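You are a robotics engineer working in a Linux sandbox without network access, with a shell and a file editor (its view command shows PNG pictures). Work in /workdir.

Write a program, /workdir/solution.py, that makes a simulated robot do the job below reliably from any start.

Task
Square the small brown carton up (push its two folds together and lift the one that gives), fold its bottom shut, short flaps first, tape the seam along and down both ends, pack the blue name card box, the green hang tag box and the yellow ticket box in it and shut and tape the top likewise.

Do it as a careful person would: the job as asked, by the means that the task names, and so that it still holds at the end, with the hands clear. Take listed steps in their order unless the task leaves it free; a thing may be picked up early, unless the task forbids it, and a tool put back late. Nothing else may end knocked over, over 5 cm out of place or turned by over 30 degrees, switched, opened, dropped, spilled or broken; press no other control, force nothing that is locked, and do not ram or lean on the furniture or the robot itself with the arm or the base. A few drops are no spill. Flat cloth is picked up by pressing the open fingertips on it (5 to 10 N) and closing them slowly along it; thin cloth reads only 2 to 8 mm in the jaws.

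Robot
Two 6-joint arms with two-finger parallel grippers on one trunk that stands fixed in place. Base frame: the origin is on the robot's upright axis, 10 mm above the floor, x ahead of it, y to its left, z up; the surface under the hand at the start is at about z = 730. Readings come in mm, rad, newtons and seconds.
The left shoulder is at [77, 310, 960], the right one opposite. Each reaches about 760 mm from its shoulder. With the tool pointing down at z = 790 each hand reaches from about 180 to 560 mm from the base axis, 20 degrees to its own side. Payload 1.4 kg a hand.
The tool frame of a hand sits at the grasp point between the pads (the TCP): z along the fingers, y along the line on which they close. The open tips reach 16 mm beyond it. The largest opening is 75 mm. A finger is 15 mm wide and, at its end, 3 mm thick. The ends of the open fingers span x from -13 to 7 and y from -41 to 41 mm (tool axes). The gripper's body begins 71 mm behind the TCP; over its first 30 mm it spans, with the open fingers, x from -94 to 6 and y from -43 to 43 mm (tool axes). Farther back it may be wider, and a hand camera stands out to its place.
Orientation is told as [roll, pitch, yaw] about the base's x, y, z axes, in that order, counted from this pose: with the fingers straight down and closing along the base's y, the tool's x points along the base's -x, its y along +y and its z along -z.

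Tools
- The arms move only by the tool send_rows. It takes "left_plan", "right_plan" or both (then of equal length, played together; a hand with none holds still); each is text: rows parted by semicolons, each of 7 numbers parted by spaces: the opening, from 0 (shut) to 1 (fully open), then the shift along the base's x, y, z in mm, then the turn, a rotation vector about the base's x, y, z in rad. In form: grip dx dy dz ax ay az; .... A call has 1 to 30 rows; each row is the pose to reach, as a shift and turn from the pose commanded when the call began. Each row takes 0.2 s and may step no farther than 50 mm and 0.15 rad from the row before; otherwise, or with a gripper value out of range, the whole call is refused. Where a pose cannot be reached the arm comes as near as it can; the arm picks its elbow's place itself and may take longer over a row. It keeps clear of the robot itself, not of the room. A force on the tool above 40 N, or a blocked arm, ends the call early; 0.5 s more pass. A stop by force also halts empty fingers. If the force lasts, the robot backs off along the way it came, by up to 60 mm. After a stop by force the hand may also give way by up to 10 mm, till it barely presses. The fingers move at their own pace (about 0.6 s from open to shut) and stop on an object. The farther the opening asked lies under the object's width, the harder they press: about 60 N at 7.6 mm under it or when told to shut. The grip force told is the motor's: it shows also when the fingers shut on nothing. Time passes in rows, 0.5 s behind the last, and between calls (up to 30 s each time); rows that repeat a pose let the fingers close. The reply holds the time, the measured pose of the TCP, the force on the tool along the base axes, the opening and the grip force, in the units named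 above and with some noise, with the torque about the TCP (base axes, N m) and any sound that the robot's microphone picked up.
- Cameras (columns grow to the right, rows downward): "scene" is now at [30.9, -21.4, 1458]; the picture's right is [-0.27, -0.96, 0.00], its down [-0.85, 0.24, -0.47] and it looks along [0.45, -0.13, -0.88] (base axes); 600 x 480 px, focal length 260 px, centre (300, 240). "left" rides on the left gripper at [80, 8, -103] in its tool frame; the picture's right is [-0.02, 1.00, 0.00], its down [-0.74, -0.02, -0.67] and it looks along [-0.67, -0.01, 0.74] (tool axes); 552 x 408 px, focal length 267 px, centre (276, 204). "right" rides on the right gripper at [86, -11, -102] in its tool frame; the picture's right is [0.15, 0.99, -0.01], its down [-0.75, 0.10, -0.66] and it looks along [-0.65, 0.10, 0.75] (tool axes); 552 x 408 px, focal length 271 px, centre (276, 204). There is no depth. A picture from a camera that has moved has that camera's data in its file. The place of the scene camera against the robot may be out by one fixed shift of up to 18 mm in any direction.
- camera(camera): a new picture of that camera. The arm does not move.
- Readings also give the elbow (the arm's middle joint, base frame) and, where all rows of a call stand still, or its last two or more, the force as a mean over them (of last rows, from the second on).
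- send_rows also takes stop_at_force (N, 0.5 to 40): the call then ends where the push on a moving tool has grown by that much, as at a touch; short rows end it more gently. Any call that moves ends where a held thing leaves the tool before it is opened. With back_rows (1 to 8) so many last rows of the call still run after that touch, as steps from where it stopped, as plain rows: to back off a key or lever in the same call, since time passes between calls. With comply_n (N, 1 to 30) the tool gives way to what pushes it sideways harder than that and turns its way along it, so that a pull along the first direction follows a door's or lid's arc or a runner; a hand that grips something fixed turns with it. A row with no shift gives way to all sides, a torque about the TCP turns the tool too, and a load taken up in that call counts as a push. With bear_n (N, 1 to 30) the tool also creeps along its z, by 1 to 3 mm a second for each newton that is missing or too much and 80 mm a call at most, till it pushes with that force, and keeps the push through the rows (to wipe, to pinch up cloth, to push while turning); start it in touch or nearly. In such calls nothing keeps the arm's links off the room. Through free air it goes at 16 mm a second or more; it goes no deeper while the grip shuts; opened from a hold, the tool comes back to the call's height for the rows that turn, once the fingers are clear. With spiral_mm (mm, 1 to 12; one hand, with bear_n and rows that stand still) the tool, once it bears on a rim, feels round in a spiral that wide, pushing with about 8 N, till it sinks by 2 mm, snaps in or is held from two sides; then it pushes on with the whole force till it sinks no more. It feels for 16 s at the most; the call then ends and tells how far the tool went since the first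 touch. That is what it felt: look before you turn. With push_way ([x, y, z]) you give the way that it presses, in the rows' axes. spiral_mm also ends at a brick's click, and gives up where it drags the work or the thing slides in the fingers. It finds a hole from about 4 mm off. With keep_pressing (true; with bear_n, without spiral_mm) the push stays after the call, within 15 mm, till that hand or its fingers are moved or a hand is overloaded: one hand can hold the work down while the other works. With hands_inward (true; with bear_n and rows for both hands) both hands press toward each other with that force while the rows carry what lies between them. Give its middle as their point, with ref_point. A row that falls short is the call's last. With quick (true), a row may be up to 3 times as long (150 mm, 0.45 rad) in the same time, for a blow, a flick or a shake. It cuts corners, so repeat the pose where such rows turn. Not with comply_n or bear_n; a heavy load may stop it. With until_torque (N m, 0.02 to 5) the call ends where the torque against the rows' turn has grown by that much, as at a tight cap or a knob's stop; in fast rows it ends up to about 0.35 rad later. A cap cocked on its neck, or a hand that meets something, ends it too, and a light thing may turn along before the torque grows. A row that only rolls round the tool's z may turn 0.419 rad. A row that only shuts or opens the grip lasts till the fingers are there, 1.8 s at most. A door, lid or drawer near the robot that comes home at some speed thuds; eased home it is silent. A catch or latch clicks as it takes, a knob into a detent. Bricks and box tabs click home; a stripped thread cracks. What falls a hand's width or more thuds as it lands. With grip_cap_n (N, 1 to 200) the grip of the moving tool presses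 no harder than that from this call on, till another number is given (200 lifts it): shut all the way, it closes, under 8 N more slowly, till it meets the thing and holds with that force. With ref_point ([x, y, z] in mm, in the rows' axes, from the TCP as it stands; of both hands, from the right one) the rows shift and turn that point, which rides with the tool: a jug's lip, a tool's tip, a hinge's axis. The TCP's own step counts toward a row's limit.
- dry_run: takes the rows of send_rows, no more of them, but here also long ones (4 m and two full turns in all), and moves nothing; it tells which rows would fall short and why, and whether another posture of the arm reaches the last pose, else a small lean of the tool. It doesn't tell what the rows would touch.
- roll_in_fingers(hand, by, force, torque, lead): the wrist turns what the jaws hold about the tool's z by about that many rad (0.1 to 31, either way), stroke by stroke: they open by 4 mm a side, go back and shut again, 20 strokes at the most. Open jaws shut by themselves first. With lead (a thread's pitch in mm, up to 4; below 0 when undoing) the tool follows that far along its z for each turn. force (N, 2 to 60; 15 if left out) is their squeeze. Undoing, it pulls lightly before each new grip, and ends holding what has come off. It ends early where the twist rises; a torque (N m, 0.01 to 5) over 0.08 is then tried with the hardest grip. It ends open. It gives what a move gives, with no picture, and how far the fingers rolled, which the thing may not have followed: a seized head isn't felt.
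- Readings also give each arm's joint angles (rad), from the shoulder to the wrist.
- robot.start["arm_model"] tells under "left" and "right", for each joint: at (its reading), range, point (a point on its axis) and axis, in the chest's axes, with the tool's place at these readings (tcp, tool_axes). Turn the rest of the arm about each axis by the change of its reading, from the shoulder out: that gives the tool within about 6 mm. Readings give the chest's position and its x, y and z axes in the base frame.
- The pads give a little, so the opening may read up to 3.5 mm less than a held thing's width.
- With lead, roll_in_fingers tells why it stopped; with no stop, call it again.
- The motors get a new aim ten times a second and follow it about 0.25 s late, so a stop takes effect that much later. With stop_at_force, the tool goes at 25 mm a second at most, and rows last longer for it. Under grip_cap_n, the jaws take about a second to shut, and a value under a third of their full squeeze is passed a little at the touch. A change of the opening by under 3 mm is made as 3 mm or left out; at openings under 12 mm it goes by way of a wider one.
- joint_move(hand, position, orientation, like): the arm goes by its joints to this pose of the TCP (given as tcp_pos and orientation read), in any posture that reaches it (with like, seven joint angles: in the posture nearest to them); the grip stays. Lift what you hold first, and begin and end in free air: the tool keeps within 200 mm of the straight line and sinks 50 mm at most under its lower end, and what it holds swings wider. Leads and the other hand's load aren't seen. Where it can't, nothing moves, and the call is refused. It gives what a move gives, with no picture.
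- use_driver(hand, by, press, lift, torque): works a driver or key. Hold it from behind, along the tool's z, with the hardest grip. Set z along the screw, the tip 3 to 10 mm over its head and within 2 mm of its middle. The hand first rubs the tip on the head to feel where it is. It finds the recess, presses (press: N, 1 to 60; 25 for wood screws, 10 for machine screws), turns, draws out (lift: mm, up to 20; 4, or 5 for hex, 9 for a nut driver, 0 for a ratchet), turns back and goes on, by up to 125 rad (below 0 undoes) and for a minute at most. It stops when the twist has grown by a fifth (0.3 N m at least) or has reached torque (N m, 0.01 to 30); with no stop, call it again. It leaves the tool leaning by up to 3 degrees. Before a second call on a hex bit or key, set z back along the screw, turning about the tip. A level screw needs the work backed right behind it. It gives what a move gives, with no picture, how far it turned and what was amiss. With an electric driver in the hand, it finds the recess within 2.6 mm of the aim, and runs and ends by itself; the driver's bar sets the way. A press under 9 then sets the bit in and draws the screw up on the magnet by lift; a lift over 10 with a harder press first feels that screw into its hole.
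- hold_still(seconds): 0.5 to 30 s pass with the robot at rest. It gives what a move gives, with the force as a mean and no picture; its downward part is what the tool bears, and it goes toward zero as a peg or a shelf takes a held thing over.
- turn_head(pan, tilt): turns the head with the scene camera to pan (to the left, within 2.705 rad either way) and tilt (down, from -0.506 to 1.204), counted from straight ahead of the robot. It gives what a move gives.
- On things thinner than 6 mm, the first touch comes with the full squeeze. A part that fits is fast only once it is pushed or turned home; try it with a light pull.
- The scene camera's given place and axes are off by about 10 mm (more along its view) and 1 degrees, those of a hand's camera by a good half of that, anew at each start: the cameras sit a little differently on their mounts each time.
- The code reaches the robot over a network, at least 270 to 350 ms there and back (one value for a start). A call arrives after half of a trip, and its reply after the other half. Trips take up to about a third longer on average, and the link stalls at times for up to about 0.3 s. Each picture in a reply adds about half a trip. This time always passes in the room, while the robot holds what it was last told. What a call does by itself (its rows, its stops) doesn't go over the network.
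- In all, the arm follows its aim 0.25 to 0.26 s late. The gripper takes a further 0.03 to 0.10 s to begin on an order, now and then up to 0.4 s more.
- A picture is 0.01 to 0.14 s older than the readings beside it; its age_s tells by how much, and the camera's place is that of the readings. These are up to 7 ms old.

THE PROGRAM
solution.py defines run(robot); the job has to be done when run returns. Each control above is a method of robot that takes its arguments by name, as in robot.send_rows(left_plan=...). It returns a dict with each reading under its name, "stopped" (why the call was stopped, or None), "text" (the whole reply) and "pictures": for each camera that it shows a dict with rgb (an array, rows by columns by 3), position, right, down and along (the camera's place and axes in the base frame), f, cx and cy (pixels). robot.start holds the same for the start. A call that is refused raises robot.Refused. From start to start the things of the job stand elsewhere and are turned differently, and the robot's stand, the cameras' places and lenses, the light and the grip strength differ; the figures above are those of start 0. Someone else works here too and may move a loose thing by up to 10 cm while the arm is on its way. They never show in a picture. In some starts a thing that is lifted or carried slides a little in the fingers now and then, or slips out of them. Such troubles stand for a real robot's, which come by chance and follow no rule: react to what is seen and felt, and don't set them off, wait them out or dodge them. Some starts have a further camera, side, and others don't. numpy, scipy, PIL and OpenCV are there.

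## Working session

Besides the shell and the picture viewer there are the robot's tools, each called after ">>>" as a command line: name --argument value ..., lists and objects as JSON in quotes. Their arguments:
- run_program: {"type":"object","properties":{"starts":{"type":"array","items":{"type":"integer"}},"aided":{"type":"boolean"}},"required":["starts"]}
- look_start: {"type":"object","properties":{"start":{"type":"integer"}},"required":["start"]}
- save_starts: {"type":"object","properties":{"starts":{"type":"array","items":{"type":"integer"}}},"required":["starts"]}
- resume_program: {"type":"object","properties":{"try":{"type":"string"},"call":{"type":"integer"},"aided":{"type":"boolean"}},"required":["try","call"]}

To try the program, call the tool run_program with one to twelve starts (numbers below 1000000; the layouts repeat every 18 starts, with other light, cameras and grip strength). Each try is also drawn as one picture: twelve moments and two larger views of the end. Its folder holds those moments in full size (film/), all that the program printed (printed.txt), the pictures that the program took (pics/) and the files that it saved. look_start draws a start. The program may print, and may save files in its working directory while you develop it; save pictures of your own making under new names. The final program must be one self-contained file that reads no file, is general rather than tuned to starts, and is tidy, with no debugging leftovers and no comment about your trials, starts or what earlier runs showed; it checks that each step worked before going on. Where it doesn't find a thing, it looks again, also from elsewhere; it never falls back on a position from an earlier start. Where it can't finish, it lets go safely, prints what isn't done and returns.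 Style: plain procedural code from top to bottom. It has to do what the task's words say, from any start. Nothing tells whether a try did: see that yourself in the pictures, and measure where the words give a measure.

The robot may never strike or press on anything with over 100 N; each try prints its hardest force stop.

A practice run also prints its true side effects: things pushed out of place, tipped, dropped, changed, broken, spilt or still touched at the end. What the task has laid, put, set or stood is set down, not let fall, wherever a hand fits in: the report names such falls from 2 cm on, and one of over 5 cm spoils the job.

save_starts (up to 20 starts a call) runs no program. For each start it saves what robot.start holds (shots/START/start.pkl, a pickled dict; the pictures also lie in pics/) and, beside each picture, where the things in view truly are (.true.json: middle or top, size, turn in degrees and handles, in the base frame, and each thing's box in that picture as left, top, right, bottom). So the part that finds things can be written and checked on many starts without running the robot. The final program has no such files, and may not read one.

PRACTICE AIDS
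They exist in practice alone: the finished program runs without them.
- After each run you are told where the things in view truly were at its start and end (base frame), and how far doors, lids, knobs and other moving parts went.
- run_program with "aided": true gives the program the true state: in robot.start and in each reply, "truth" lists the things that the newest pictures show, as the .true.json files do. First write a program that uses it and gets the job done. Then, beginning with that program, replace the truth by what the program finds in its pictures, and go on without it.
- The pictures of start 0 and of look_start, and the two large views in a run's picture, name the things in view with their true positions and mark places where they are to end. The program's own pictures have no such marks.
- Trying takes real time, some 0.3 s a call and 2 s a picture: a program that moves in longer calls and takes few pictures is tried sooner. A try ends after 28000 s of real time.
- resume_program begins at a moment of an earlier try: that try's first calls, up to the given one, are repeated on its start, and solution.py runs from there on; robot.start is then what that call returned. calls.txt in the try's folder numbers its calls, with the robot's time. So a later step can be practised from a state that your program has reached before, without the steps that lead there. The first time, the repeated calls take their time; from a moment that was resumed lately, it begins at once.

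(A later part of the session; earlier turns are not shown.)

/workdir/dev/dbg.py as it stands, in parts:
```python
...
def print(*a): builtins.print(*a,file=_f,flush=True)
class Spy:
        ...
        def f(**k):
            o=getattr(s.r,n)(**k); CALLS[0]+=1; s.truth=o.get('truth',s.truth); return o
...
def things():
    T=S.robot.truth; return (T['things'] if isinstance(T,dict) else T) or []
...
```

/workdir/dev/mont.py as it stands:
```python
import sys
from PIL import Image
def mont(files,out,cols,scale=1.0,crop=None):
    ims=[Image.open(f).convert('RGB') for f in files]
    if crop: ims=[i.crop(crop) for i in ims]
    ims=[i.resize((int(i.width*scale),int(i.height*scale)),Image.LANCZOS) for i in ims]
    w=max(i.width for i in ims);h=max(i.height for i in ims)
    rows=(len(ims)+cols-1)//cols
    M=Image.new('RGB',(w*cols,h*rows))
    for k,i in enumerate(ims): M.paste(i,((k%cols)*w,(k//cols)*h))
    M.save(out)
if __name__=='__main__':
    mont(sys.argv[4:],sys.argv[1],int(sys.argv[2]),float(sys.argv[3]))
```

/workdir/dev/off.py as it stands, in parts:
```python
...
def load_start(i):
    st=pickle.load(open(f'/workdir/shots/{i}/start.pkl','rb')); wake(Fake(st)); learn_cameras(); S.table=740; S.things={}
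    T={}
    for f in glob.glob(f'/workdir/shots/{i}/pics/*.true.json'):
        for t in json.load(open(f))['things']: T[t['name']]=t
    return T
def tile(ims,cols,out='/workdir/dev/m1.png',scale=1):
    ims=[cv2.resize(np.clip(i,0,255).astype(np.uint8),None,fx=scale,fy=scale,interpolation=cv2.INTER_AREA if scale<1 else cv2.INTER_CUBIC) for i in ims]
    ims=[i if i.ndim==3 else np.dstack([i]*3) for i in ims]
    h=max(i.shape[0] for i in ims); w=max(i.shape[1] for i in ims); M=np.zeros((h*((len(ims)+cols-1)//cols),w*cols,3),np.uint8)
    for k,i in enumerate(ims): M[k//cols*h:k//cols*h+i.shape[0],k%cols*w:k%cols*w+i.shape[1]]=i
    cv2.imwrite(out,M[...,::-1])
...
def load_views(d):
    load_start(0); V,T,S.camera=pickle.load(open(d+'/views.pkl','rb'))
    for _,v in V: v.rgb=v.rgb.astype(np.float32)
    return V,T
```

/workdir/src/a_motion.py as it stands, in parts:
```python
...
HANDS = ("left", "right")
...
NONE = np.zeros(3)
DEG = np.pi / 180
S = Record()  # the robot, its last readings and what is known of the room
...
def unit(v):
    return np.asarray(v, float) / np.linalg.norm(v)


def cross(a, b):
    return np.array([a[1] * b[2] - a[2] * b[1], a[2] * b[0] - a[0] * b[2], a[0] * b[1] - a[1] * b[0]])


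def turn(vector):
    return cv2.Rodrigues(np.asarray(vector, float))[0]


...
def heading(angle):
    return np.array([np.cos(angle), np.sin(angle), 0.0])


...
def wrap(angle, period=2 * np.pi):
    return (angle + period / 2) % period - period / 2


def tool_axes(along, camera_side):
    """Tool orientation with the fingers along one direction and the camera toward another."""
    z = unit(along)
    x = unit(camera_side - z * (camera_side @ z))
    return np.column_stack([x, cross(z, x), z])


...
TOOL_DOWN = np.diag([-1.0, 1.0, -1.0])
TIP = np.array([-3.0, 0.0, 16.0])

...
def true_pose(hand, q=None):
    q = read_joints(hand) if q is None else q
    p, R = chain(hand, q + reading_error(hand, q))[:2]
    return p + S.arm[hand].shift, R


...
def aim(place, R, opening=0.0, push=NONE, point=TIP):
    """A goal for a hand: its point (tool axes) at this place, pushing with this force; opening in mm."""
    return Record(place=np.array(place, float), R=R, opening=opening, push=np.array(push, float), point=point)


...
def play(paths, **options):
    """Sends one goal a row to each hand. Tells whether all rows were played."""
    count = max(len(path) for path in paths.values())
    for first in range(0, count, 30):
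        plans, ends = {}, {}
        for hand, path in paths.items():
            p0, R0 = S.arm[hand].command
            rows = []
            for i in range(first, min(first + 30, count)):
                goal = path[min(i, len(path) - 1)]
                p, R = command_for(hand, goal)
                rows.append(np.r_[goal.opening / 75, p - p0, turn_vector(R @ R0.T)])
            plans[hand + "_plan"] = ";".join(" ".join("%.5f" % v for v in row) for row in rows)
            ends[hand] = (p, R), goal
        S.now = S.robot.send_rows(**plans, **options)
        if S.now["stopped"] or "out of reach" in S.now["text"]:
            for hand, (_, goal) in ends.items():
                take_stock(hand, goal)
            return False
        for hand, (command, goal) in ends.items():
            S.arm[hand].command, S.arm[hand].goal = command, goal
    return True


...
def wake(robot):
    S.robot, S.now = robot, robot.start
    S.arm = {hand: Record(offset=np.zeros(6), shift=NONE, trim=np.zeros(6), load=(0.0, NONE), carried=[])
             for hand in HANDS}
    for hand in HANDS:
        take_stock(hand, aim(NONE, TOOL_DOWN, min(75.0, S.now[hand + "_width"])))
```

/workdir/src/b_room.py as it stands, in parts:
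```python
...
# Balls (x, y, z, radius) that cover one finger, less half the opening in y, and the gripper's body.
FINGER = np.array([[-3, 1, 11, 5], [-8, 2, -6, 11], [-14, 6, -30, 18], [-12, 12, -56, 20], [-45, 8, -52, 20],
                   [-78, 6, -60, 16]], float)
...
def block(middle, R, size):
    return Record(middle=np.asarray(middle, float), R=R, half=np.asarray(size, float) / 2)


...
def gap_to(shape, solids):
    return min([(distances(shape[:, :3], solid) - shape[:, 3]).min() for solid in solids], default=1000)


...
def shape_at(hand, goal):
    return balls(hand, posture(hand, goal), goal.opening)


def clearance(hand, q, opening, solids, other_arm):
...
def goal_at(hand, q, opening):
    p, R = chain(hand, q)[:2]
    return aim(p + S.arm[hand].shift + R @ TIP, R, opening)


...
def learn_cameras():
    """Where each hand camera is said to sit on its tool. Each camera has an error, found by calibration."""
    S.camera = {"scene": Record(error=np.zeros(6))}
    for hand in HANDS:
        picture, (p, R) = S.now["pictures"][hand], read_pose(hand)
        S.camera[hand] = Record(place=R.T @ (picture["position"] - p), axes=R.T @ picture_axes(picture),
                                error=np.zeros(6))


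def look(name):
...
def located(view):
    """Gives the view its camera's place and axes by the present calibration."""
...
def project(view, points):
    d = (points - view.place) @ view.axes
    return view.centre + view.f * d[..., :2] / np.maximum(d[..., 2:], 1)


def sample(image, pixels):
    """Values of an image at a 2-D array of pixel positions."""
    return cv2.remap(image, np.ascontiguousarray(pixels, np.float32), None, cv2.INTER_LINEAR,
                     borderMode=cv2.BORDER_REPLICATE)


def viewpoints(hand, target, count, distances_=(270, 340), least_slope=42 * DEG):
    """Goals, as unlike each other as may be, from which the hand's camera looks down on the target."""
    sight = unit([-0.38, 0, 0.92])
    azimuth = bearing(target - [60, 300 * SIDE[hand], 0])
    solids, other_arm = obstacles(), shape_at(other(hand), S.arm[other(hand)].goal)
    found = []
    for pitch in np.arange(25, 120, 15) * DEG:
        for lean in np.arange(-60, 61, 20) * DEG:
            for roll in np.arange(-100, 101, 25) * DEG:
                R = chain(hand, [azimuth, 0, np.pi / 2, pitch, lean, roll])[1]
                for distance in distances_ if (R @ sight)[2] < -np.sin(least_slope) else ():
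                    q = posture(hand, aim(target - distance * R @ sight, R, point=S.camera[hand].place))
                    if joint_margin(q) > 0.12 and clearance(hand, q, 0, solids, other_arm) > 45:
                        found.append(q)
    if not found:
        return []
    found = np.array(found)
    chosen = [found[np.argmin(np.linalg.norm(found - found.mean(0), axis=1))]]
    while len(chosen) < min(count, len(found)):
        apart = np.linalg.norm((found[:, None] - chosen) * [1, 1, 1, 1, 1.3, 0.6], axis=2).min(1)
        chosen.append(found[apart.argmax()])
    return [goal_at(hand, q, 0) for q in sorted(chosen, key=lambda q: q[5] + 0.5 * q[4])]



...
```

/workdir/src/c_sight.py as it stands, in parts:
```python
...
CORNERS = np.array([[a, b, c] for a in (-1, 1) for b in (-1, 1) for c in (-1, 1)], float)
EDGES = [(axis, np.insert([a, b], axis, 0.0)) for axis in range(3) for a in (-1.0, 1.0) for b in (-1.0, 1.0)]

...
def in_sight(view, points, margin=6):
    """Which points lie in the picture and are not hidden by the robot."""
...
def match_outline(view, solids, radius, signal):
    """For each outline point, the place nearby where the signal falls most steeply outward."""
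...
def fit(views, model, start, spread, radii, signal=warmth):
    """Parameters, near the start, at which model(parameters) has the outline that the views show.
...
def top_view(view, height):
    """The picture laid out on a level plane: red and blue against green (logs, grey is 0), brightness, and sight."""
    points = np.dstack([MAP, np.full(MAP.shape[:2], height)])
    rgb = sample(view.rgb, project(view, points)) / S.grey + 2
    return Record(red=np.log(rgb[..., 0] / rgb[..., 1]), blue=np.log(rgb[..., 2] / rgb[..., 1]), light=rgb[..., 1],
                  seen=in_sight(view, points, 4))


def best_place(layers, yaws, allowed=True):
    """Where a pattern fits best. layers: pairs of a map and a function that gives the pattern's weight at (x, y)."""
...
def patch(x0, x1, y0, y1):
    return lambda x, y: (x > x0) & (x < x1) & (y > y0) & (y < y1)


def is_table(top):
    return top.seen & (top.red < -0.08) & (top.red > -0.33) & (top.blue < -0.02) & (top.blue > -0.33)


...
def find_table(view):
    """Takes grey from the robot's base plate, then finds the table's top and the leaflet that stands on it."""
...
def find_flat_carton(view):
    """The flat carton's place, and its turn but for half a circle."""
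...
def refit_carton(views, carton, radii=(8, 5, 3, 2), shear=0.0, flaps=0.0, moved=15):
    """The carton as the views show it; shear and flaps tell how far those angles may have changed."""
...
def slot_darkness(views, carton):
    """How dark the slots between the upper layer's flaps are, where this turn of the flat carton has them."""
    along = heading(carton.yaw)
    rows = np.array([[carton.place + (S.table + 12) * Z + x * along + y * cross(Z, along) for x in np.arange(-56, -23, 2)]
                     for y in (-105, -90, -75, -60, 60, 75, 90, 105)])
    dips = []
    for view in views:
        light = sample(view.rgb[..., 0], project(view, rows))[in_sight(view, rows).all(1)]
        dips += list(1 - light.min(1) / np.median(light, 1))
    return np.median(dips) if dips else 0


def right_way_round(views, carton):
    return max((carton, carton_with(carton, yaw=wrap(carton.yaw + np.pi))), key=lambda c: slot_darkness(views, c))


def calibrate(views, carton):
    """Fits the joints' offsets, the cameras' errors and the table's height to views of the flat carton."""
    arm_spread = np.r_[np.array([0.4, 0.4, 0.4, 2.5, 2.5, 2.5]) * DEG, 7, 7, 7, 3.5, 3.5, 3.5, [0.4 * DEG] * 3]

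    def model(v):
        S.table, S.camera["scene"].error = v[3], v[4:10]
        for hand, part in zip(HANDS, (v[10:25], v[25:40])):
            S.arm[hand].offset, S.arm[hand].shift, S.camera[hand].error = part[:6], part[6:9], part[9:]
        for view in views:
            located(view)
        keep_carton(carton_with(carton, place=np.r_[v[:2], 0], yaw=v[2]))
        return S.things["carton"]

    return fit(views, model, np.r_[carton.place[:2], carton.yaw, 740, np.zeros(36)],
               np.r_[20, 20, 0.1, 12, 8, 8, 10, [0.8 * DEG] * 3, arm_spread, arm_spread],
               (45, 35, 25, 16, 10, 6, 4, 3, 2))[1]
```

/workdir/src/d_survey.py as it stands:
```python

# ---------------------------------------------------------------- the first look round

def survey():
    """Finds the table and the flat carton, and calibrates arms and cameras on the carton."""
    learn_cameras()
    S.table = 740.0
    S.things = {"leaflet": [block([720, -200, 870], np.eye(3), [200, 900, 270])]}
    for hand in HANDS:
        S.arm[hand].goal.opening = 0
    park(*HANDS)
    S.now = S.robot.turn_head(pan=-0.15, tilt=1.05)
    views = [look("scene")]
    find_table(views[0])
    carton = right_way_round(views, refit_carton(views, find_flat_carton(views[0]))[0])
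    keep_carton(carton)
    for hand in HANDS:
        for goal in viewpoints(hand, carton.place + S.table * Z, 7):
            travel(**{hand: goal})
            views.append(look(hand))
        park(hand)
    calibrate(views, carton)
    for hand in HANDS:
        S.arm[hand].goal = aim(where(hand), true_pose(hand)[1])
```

View /workdir/dev/m1.png

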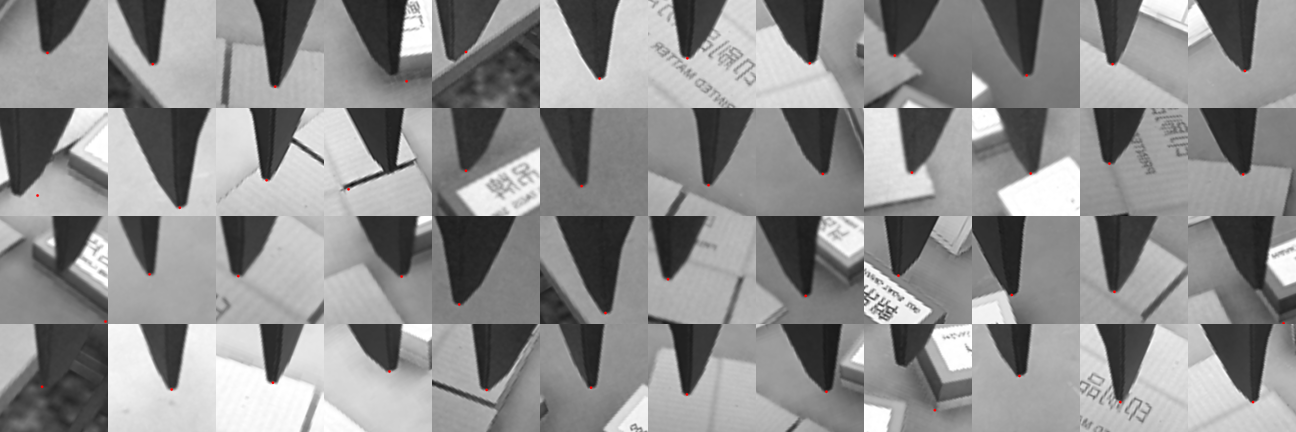

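```bash
cd /workdir && python3 - <<'E'
s=open('src/a_motion.py').read()
s=s.replace('TIP = np.array([-3.0, 0.0, 16.0])','TIP = np.array([0.0, 0.0, 16.0])\nOPEN = 75.0').replace('goal.opening / 75','goal.opening / OPEN').replace('min(75.0, S.now','min(OPEN, S.now')
open('src/a_motion.py','w').write(s)
s=open('src/b_room.py').read()
s=s.replace('clearance(hand, q, 0, solids, other_arm) > 45','clearance(hand, q, OPEN, solids, other_arm) > 45').replace('goal_at(hand, q, 0) for','goal_at(hand, q, OPEN) for')
s=s.replace('[[-3, 1, 11, 5], [-8, 2, -6, 11]','[[0, 1, 12, 4], [-4, 3, -5, 10]')
open('src/b_room.py','w').write(s)
s=open('src/c_sight.py').read()
a=s.index('def calibrate(')
s=s[:a]+'''def between_fingertips(views, camera):
    """The middle between the open fingertips' near corners, in the camera's axes."""
    eye = Record(place=camera.place, axes=camera.axes, f=views[0].f, centre=views[0].centre)
    light = np.percentile([view.rgb.max(2) for view in views], 65, axis=0)
    steps = np.arange(-30, 30.1, 0.25)
    rays = []
    for side in (-1, 1):
        tip, root = project(eye, TIP_CORNER + [[0, 38.3 * side, 0], [0, 40.3 * side, -20]])
        along = unit(tip - root)
        grid = tip + steps[:, None, None] * along + steps[:, None] * along[::-1] * [-1, 1]
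        window = sample(light, grid)
        parts = ndimage.label(window < np.percentile(window, [4, 60]).mean())[0]
        cells = np.argwhere(parts == 1 + np.bincount(parts[:8].ravel(), minlength=2)[1:].argmax())
        end = cells[:, 0].max()
        pixel = grid[end, int(round(cells[cells[:, 0] > end - 10, 1].mean()))]
        rays.append(np.r_[(pixel - eye.centre) / eye.f, 1])
    depths = np.linalg.lstsq(np.c_[-rays[0], rays[1]], 76.6 * camera.axes[1], rcond=None)[0]
    return depths @ rays / 2


def calibrate(views, carton):
    """Fits the joints' offsets, the cameras' errors and the table's height to views of the flat carton."""
    arm_spread = np.r_[np.array([0.4, 0.4, 0.4, 2.5, 2.5, 2.5]) * DEG, 7, 7, 7, 0.3, 0.3, 0.5, [0.4 * DEG] * 3]
    tips = {hand: between_fingertips([view for view in views if view.name == hand], S.camera[hand]) for hand in HANDS}

    def model(v):
        S.table, S.camera["scene"].error = v[3], v[4:10]
        for hand, part in zip(HANDS, (v[10:25], v[25:40])):
            camera = S.camera[hand]
            misplaced = (TIP_CORNER - camera.place) @ camera.axes - turn(part[12:]) @ tips[hand]
            camera.error = part[9:] + np.r_[misplaced, NONE]
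            S.arm[hand].offset, S.arm[hand].shift = part[:6], part[6:9]
'''+s[s.index('        for view in views:\n            located(view)'):]
s=s.replace('''EDGES = [(axis''','''TIP_CORNER = TIP + [3, 0, 0]
EDGES = [(axis''')
s+='''

# ---------------------------------------------------------------- the three boxes

BOX_SIZE = np.array([97.0, 57.5, 34.5])
BOX_COLOURS = {"blue name card box": lambda top: (top.blue > 0.14) & (top.red < -0.1),
               "green hang tag box": lambda top: (top.red + top.blue < -0.55) & (top.red < -0.28),
               "yellow ticket box": lambda top: (top.blue < -0.3 - 1.5 * top.red) & (np.abs(top.red - 0.1) < 0.17)}


def unlike_table(view):
    """Zero on the table, lit or in shadow, and high on all else."""
    if not hasattr(view, "unlike_table"):
        rgb = cv2.GaussianBlur(view.rgb, (0, 0), 0.7) + 2
        tint = np.log(rgb[..., ::2] / rgb[..., 1:2])
        top = top_view(view, S.table)
        table = is_table(top) & (S.inland > 0)
        usual = np.median([top.red[table], top.blue[table]], 1) if table.sum() > 300 else [-0.16, -0.14]
        view.unlike_table = np.clip(2.5 * np.linalg.norm(tint - usual - np.log(S.grey[::2]), axis=2) - 0.1, 0, 0.45)
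    return view.unlike_table


def box_at(values):
    return block([values[0], values[1], S.table + values[5] / 2], turn(values[2] * Z), values[3:])


def spot_box(view, name):
    """Roughly where the view has this box on the table: x, y and turn."""
    top = top_view(view, S.table + 28)
    colour = top.seen & BOX_COLOURS[name](top)
    lid, label = patch(-50, 50, -30, 30), patch(-38, 38, -19, 19)
    white = top.seen & (np.abs(top.red) < 0.1) & (np.abs(top.blue) < 0.2) & ~is_table(top)
    score, middle, yaw = best_place([(colour, lambda x, y: lid(x, y) & ~label(x, y), 60),
                                     ((colour | white) - 1.0 * is_table(top), lid, 60)],
                                    np.arange(0, 180, 6) * DEG, S.inland > 0)
    return (np.r_[middle[:2], yaw] if score > 0.4 else None), score


def refit_box(views, values, radii):
    values, share = fit(views, lambda v: [box_at(v)], np.r_[values[:3], BOX_SIZE], [15, 15, 0.15, 5, 3, 2], radii,
                        unlike_table)
    return values, share
'''
open('src/c_sight.py','w').write(s)
s=open('src/d_survey.py').read()
s=s.replace('''    for hand in HANDS:
        S.arm[hand].goal.opening = 0
''','').replace('true_pose(hand)[1])','true_pose(hand)[1], OPEN)')
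open('src/d_survey.py','w').write(s)
E
cat > dev/t4.py <<'E'
exec(open('/workdir/dev/off.py').read())
ims=[]
for i in range(18):
    T=load_start(i); v=look('scene'); S.table=[t['foot_top_z'][0] for t in T.values() if 'foot_top_z' in t][0]
    try: find_table(v)
    except Failed as e: print(e)
    o=[]
    for n in BOX_COLOURS:
        b,sc=spot_box(v,n)
        if b is None: o.append('%s-none %.2f %s'%(n[0],sc,n in T)); continue
        w,sh=refit_box([v],b,(4,3,2))
        if n not in T: o.append('%s? %.2f %.2f'%(n[0],sc,sh))
        else: o.append('%s %.2f %.2f %s %d %s'%(n[0],sc,sh,(w[:2]-T[n]['centre'][:2]).round().astype(int),wrap(w[2]-T[n]['yaw']*DEG,np.pi)/DEG,(w[3:]-T[n]['size']).round().astype(int)))
    print(i,*o,sep=' | ')
E
python3 dev/t4.py
```

```text
0 | b 0.92 0.92 [-3 -1] 0 [ 0  1 -2] | g 0.85 0.93 [ 2 -1] -2 [-1 -1 -3] | y 0.90 0.83 [-4 -4] 0 [ 1  3 -2]
1 | b 0.92 0.88 [17 22] 0 [1 3 3] | g 0.69 0.75 [10 17] 1 [ 1 -1  2] | y 0.68 0.77 [19 14] -1 [2 2 3]
2 | b 0.81 0.46 [ 17 -16] 0 [-5 -2  1] | g 0.61 0.62 [17 -7] 0 [-5 -1  1] | y 0.50 0.00 [ 267 -212] 15 [-5 -2  0]
the leaflet is not seen
3 | b 0.92 0.70 [11 -8] 1 [-1 -1  0] | g 0.75 0.95 [  8 -16] 1 [ 3 -2 -1] | y 0.85 0.78 [14 -8] 2 [0 0 0]
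the leaflet is not seen
4 | b 0.53 0.85 [-13 -20] 0 [-3 -1  3] | g 0.60 0.73 [-14 -17] 2 [-4  0  2] | y 0.85 0.83 [-18 -16] 0 [2 1 3]
the leaflet is not seen
5 | b 0.50 0.08 [ 197 -219] 75 [-4 -2  2] | g 0.77 0.80 [ 3 16] 0 [-2  1  2] | y 0.50 0.08 [ 353 -212] 85 [-4 -2  2]
6 | b 0.72 0.75 [4 8] 0 [ 4  0 -1] | g 0.71 0.86 [1 7] 1 [ 1 -1 -1] | y 0.63 0.97 [4 8] 0 [ 1  2 -1]
7 | b 0.90 0.86 [12 -4] -1 [3 5 2] | g 0.74 0.86 [14  0] -1 [0 0 2] | y 0.91 0.88 [16 -1] 0 [5 5 3]
8 | b 0.85 0.29 [13  4] -6 [-5 -3  0] | g 0.68 0.73 [25  8] 0 [-5 -3  0] | y 0.72 0.60 [19  3] -1 [-6 -3  0]
9 | b 0.96 0.82 [35 15] 0 [ 5  1 -2] | g 0.71 0.83 [21 15] 0 [ 5  0 -3] | y 0.90 0.85 [27 17] 0 [ 8  3 -2]
10 | b 0.65 0.96 [ 7 -8] 0 [ 5  3 -2] | g 0.68 0.69 [ 3 -6] -1 [ 6  4 -1] | y 0.92 0.91 [ 7 -5] 0 [ 7  4 -1]
11 | b 0.92 0.95 [-37  -7] 0 [ 0  2 -1] | g 0.76 0.79 [-35  -4] 1 [ 2  0 -2] | y 0.80 0.83 [-46  -9] 0 [ 1  0 -2]
12 | b 0.89 0.67 [41 26] 0 [-5  0  3] | g 0.75 0.82 [51 28] 1 [-4  0  3] | y 0.89 0.40 [36 31] 3 [-5 -2  3]
13 | b 0.90 0.78 [ 36 -10] 0 [3 2 3] | g 0.54 0.74 [20 -4] 0 [2 2 2] | y 0.61 0.90 [27 -6] 0 [5 2 3]
14 | b 0.94 0.80 [  3 -22] -1 [ 5  2 -1] | g 0.64 0.79 [ 10 -23] 0 [ 0  0 -2] | y 0.89 0.73 [  1 -17] -2 [ 5  3 -1]
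15 | b 0.50 0.25 [ 419 -250] -30 [-2 -1  1] | g 0.50 0.25 [ 291 -184] -69 [-2 -1  1] | y 0.85 0.86 [ 3 -3] 2 [1 0 1]
16 | b 0.89 0.63 [6 4] -3 [0 0 3] | g 0.59 0.84 [19  6] 0 [-3 -2  2] | y 0.50 0.20 [249 -74] -86 [-2 -1  3]
17 | b 0.63 0.85 [12 22] 2 [-3 -2  2] | g 0.60 0.79 [15 20] 0 [-4 -3  1] | y 0.50 0.00 [ 267 -187] 52 [-4 -2  2]
```

```bash
cd /workdir && grep -o "grip_cap[^)]*" dev/e3.py; cat >> dev/off.py <<'E'
def load_state(f):
    load_start(0); d=pickle.load(open(f,'rb')); d.pop('calls'); vars(S).update(d)
def load_pic(f,name='scene',joints=None):
    j=json.load(open(f[:-4]+'.json')); j['rgb']=cv2.imread(f)[...,::-1]; return j
E
cat runs/020_start4/pics/118_scene.json | tr -d ' \n'; cat > /tmp/t.py <<'E'
exec(open('/workdir/dev/off.py').read())
load_state('/workdir/runs/019_start4/state_sq.pkl')
u=heading(-88*DEG); d=turn(-30*DEG*u)@cross(Z,u); R=tool_axes(u*np.cos(40*DEG)+d*np.sin(40*DEG),-d)
g=aim([414,6,820],R,60); sh=shape_at('left',g)
print((sh[:,2]-sh[:,3]-S.table).round())
for n in S.things:
    if 'box' in n: print(n,gap_to(sh,S.things[n]))
print(gap_to(sh,[block([467,132,754],turn(-159*DEG*Z),[100,59,32])]))
E
python3 /tmp/t.py
```

```text
grip_cap_n=20
{"position":[35.6,-12.3,1460.5],"right":[-0.1495,-0.9888,0.0],"down":[-0.8585,0.1299,-0.4961],"along":[0.4905,-0.0742,-0.8683],"f":255.7,"cx":300.0,"cy":240.0,"age_s":0.024}[ 52. 106.  49. 106.  42. 104.  44. 117.  34.  99.  29.  92.  66. 104.  44.  83.  75.  86.  97. 132. 132. 125. 118. 137. 130. 347. 338. 106. 312. 272. 232. 192. 152. 179. 215. 251. 287. 324. 360.
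 163. 106.]
blue name card box 79.16731591332368
green hang tag box 4.872813865224934
yellow ticket box 20.345576493153864
5.985842169042822
```

```bash
cd /workdir && python3 dev/mont.py dev/m1.png 3 0.9 runs/005_start2/pics/0{36,38,41}_left.png
```

```text
(no output)
```

View /workdir/dev/m1.png

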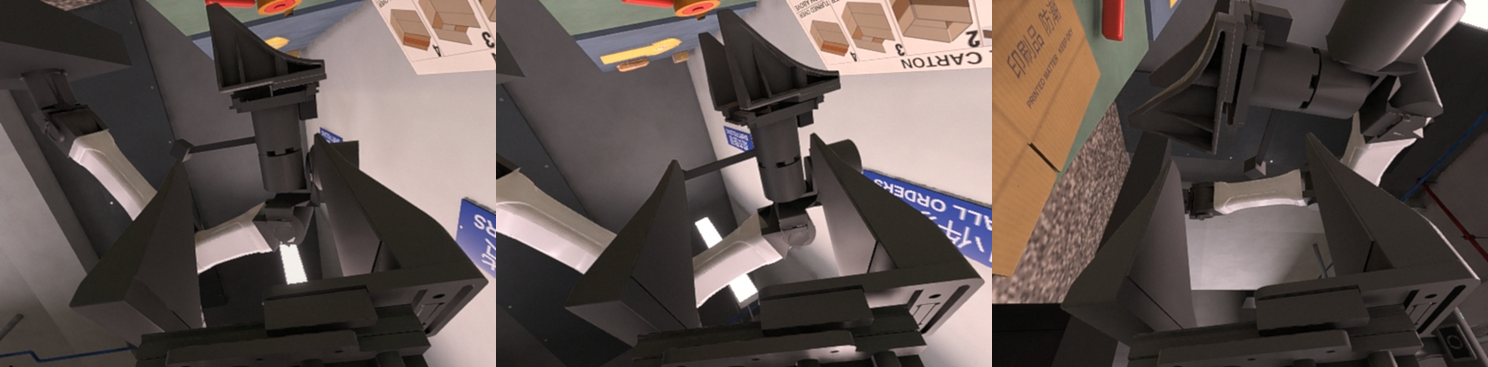

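```bash
cd /workdir && python3 - <<'E'
s=open('src/c_sight.py').read()
s=s.replace('''np.arange(0, 180, 6) * DEG, S.inland > 0)
    return (np.r_[middle[:2], yaw] if score > 0.4 else None), score
''','''np.arange(0, 180, 6) * DEG,
                                    (S.inland > 0) & (ndimage.uniform_filter(1.0 * colour, 33) > 0.04))
    return np.r_[middle[:2], yaw] if score > 0.4 else None
''')
s=s.replace('''    values, share = fit(views, lambda v: [box_at(v)], np.r_[values[:3], BOX_SIZE], [15, 15, 0.15, 5, 3, 2], radii,
                        unlike_table)
    return values, share
''','''    return fit(views, lambda v: [box_at(v)], np.r_[values[:3], BOX_SIZE], [15, 15, 0.15, 5, 3, 2], radii, unlike_table)


# ---------------------------------------------------------------- the tape gun
# Gun axes: x from the handle to the roller, z along the roller. It lies on its side, z up.

GUN_HEIGHT = 29.0
HANDLE = block([-90.5, -17, 0], np.eye(3), [125, 21, 29])
ROLL, ROLL_RADIUS, TAPE_WIDTH = np.array([38.0, 9, 0]), 53.0, 48.0
ROLLER, ROLLER_RADIUS = np.array([141.5, -50.5, 0]), 12.0


def redness(view):
    if not hasattr(view, "redness"):
        rgb = cv2.GaussianBlur(view.rgb, (0, 0), 0.7) / S.grey + 4
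        view.redness = np.clip(np.log(rgb[..., 0] / rgb[..., 1]), -0.1, 0.5)
    return view.redness


def gun_parts(place, R):
    """The handle, and the roll as a polygon."""
    across = 2 * ROLL_RADIUS * np.array([np.cos(np.pi / 16), np.sin(np.pi / 16)]) * 1.01
    roll = [block(place + R @ ROLL, R @ turn(k * np.pi / 8 * Z), [*across, TAPE_WIDTH]) for k in range(8)]
    return [block(place + R @ HANDLE.middle, R @ HANDLE.R, 2 * HANDLE.half), *roll]


def gun_lying(values):
    return np.r_[values[:2], S.table + GUN_HEIGHT], turn(values[2] * Z)


def spot_gun(view):
    """Roughly where the view has the gun on the table: x, y and turn."""
    top = top_view(view, S.table + 42)
    red = top.seen & (top.red > 0.5) & (top.blue > -0.35)
    orange = top.seen & (top.red > 0.35) & (top.blue < -0.5)

    def ring(inner, outer):
        return lambda x, y: np.abs(2 * np.hypot(x - ROLL[0], y - ROLL[1]) - inner - outer) <= outer - inner

    score, middle, yaw = best_place([(red, patch(-150, -30, -27, -7), 160), (red, ring(0, 33), 160),
                                     (orange, ring(40, 53), 160)], np.arange(-180, 180, 4) * DEG,
                                    ndimage.binary_dilation(S.inland > 0, iterations=30))
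    return np.r_[middle[:2], yaw] if score > 0.5 else None


def refit_gun(views, values, radii):
    return fit(views, lambda v: gun_parts(*gun_lying(v)), values, [15, 15, 0.15], radii, redness)
''')
open('src/c_sight.py','w').write(s)
E
cat > dev/t5.py <<'E'
exec(open('/workdir/dev/off.py').read())
import time
ims=[]
between_fingertips=lambda views,camera:(TIP_CORNER-camera.place)@camera.axes
for d in (1,3,5,14):
    V,T=load_views('/workdir/runs/017_start%d'%d); v=V[0][1]; find_table(v); c=find_flat_carton(v); c,sh=refit_carton([v],c); c=right_way_round([v],c)
    calibrate([w for t,w in V if t in('scene','cal')],c); find_table(v)
    t0=time.time(); g=spot_gun(v); print(d,g,time.time()-t0)
    g,sh=refit_gun([v],g,(4,3,2)); print(g[:2],g[2]/DEG,sh,T.get('red tape gun'))
    W=[located(w) for t,w in V if w.name=='right']; W=[w for w in W if in_sight(w,np.array([s.middle for s in gun_parts(*gun_lying(g))[:2]])).all()]
    def model(p):
        global HANDLE,ROLL_RADIUS,TAPE_WIDTH
        HANDLE=block([p[3],-17,p[4]],turn(p[5]*Z),p[6:9]); ROLL_RADIUS=p[9]; TAPE_WIDTH=p[10]; return gun_parts(*gun_lying(p))
    p0=np.r_[g,-90.5,0,0,125,21,29,53,48]
    p,sh=fit([v]+W,model,p0,[9,9,.1,3,2,.05,3,3,3,2,2],(8,5,3,2),redness); print(len(W),p,sh)
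    for w in [v]+W[-2:]:
        im=w.rgb.astype(np.uint8).copy(); m=match_outline(w,model(p),2,redness)
        for q in m.pixels: cv2.circle(im,tuple(np.round(q).astype(int)),0,(0,0,255),-1)
        x,y=project(w,gun_lying(g)[0]).astype(int); ims.append(im[max(0,y-110):y+110,max(0,x-130):x+130])
    model(p0)
tile(ims,6)
E
python3 dev/t5.py
```

```text
1 [ 638.   -525.     -0.28] 2.0488123893737793
[ 631.82 -524.57] -10.973003584559114 0.6086956521739131 {'name': 'red tape gun', 'centre': [648.0, -536.0, 761.0], 'size': [307.0, 125.0, 58.0], 'yaw': -11.0, 'tilt': 0, 'foot_top_z': [732.0, 790.0], 'handles': [[553.0, -535.0, 761.0]]}
2 [ 635.24 -528.97   -0.18  -88.89   -0.51   -0.01  124.2    22.3    27.09   53.43   48.41] 0.49866666666666665
3 [ 569.   -465.     -0.42] 1.899705171585083
[ 571.   -468.59] -23.449376504302943 0.6756756756756757 {'name': 'red tape gun', 'centre': [580.0, -467.0, 767.0], 'size': [307.0, 125.0, 58.0], 'yaw': -24.0, 'tilt': 0, 'foot_top_z': [738.0, 796.0], 'handles': [[487.0, -445.0, 767.0]]}
2 [ 571.5  -472.85   -0.41  -89.08    0.05   -0.    124.29   22.27   28.93   52.96   48.19] 0.2936708860759494
5 [ 470.  -510.    -0.7] 1.956899881362915
[ 466.44 -507.76] -38.75187703993972 0.5033112582781457 {'name': 'red tape gun', 'centre': [467.0, -510.0, 765.0], 'size': [307.0, 125.0, 58.0], 'yaw': -39.0, 'tilt': 0, 'foot_top_z': [736.0, 794.0], 'handles': [[383.0, -465.0, 765.0]]}
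1 [ 466.5  -508.07   -0.7   -88.57    0.85   -0.01  124.02   22.21   29.78   54.1    48.34] 0.5875912408759124
14 [ 608.  -618.    -0.7] 1.9490902423858643
[ 607.89 -617.48] -39.38405164345797 0.6301369863013698 {'name': 'red tape gun', 'centre': [613.0, -622.0, 777.0], 'size': [307.0, 125.0, 58.0], 'yaw': -40.0, 'tilt': 0, 'foot_top_z': [748.0, 806.0], 'handles': [[530.0, -576.0, 777.0]]}
3 [ 609.78 -621.15   -0.7   -89.91   -1.51   -0.01  124.8    21.91   27.73   53.31   47.48] 0.38132295719844356
```

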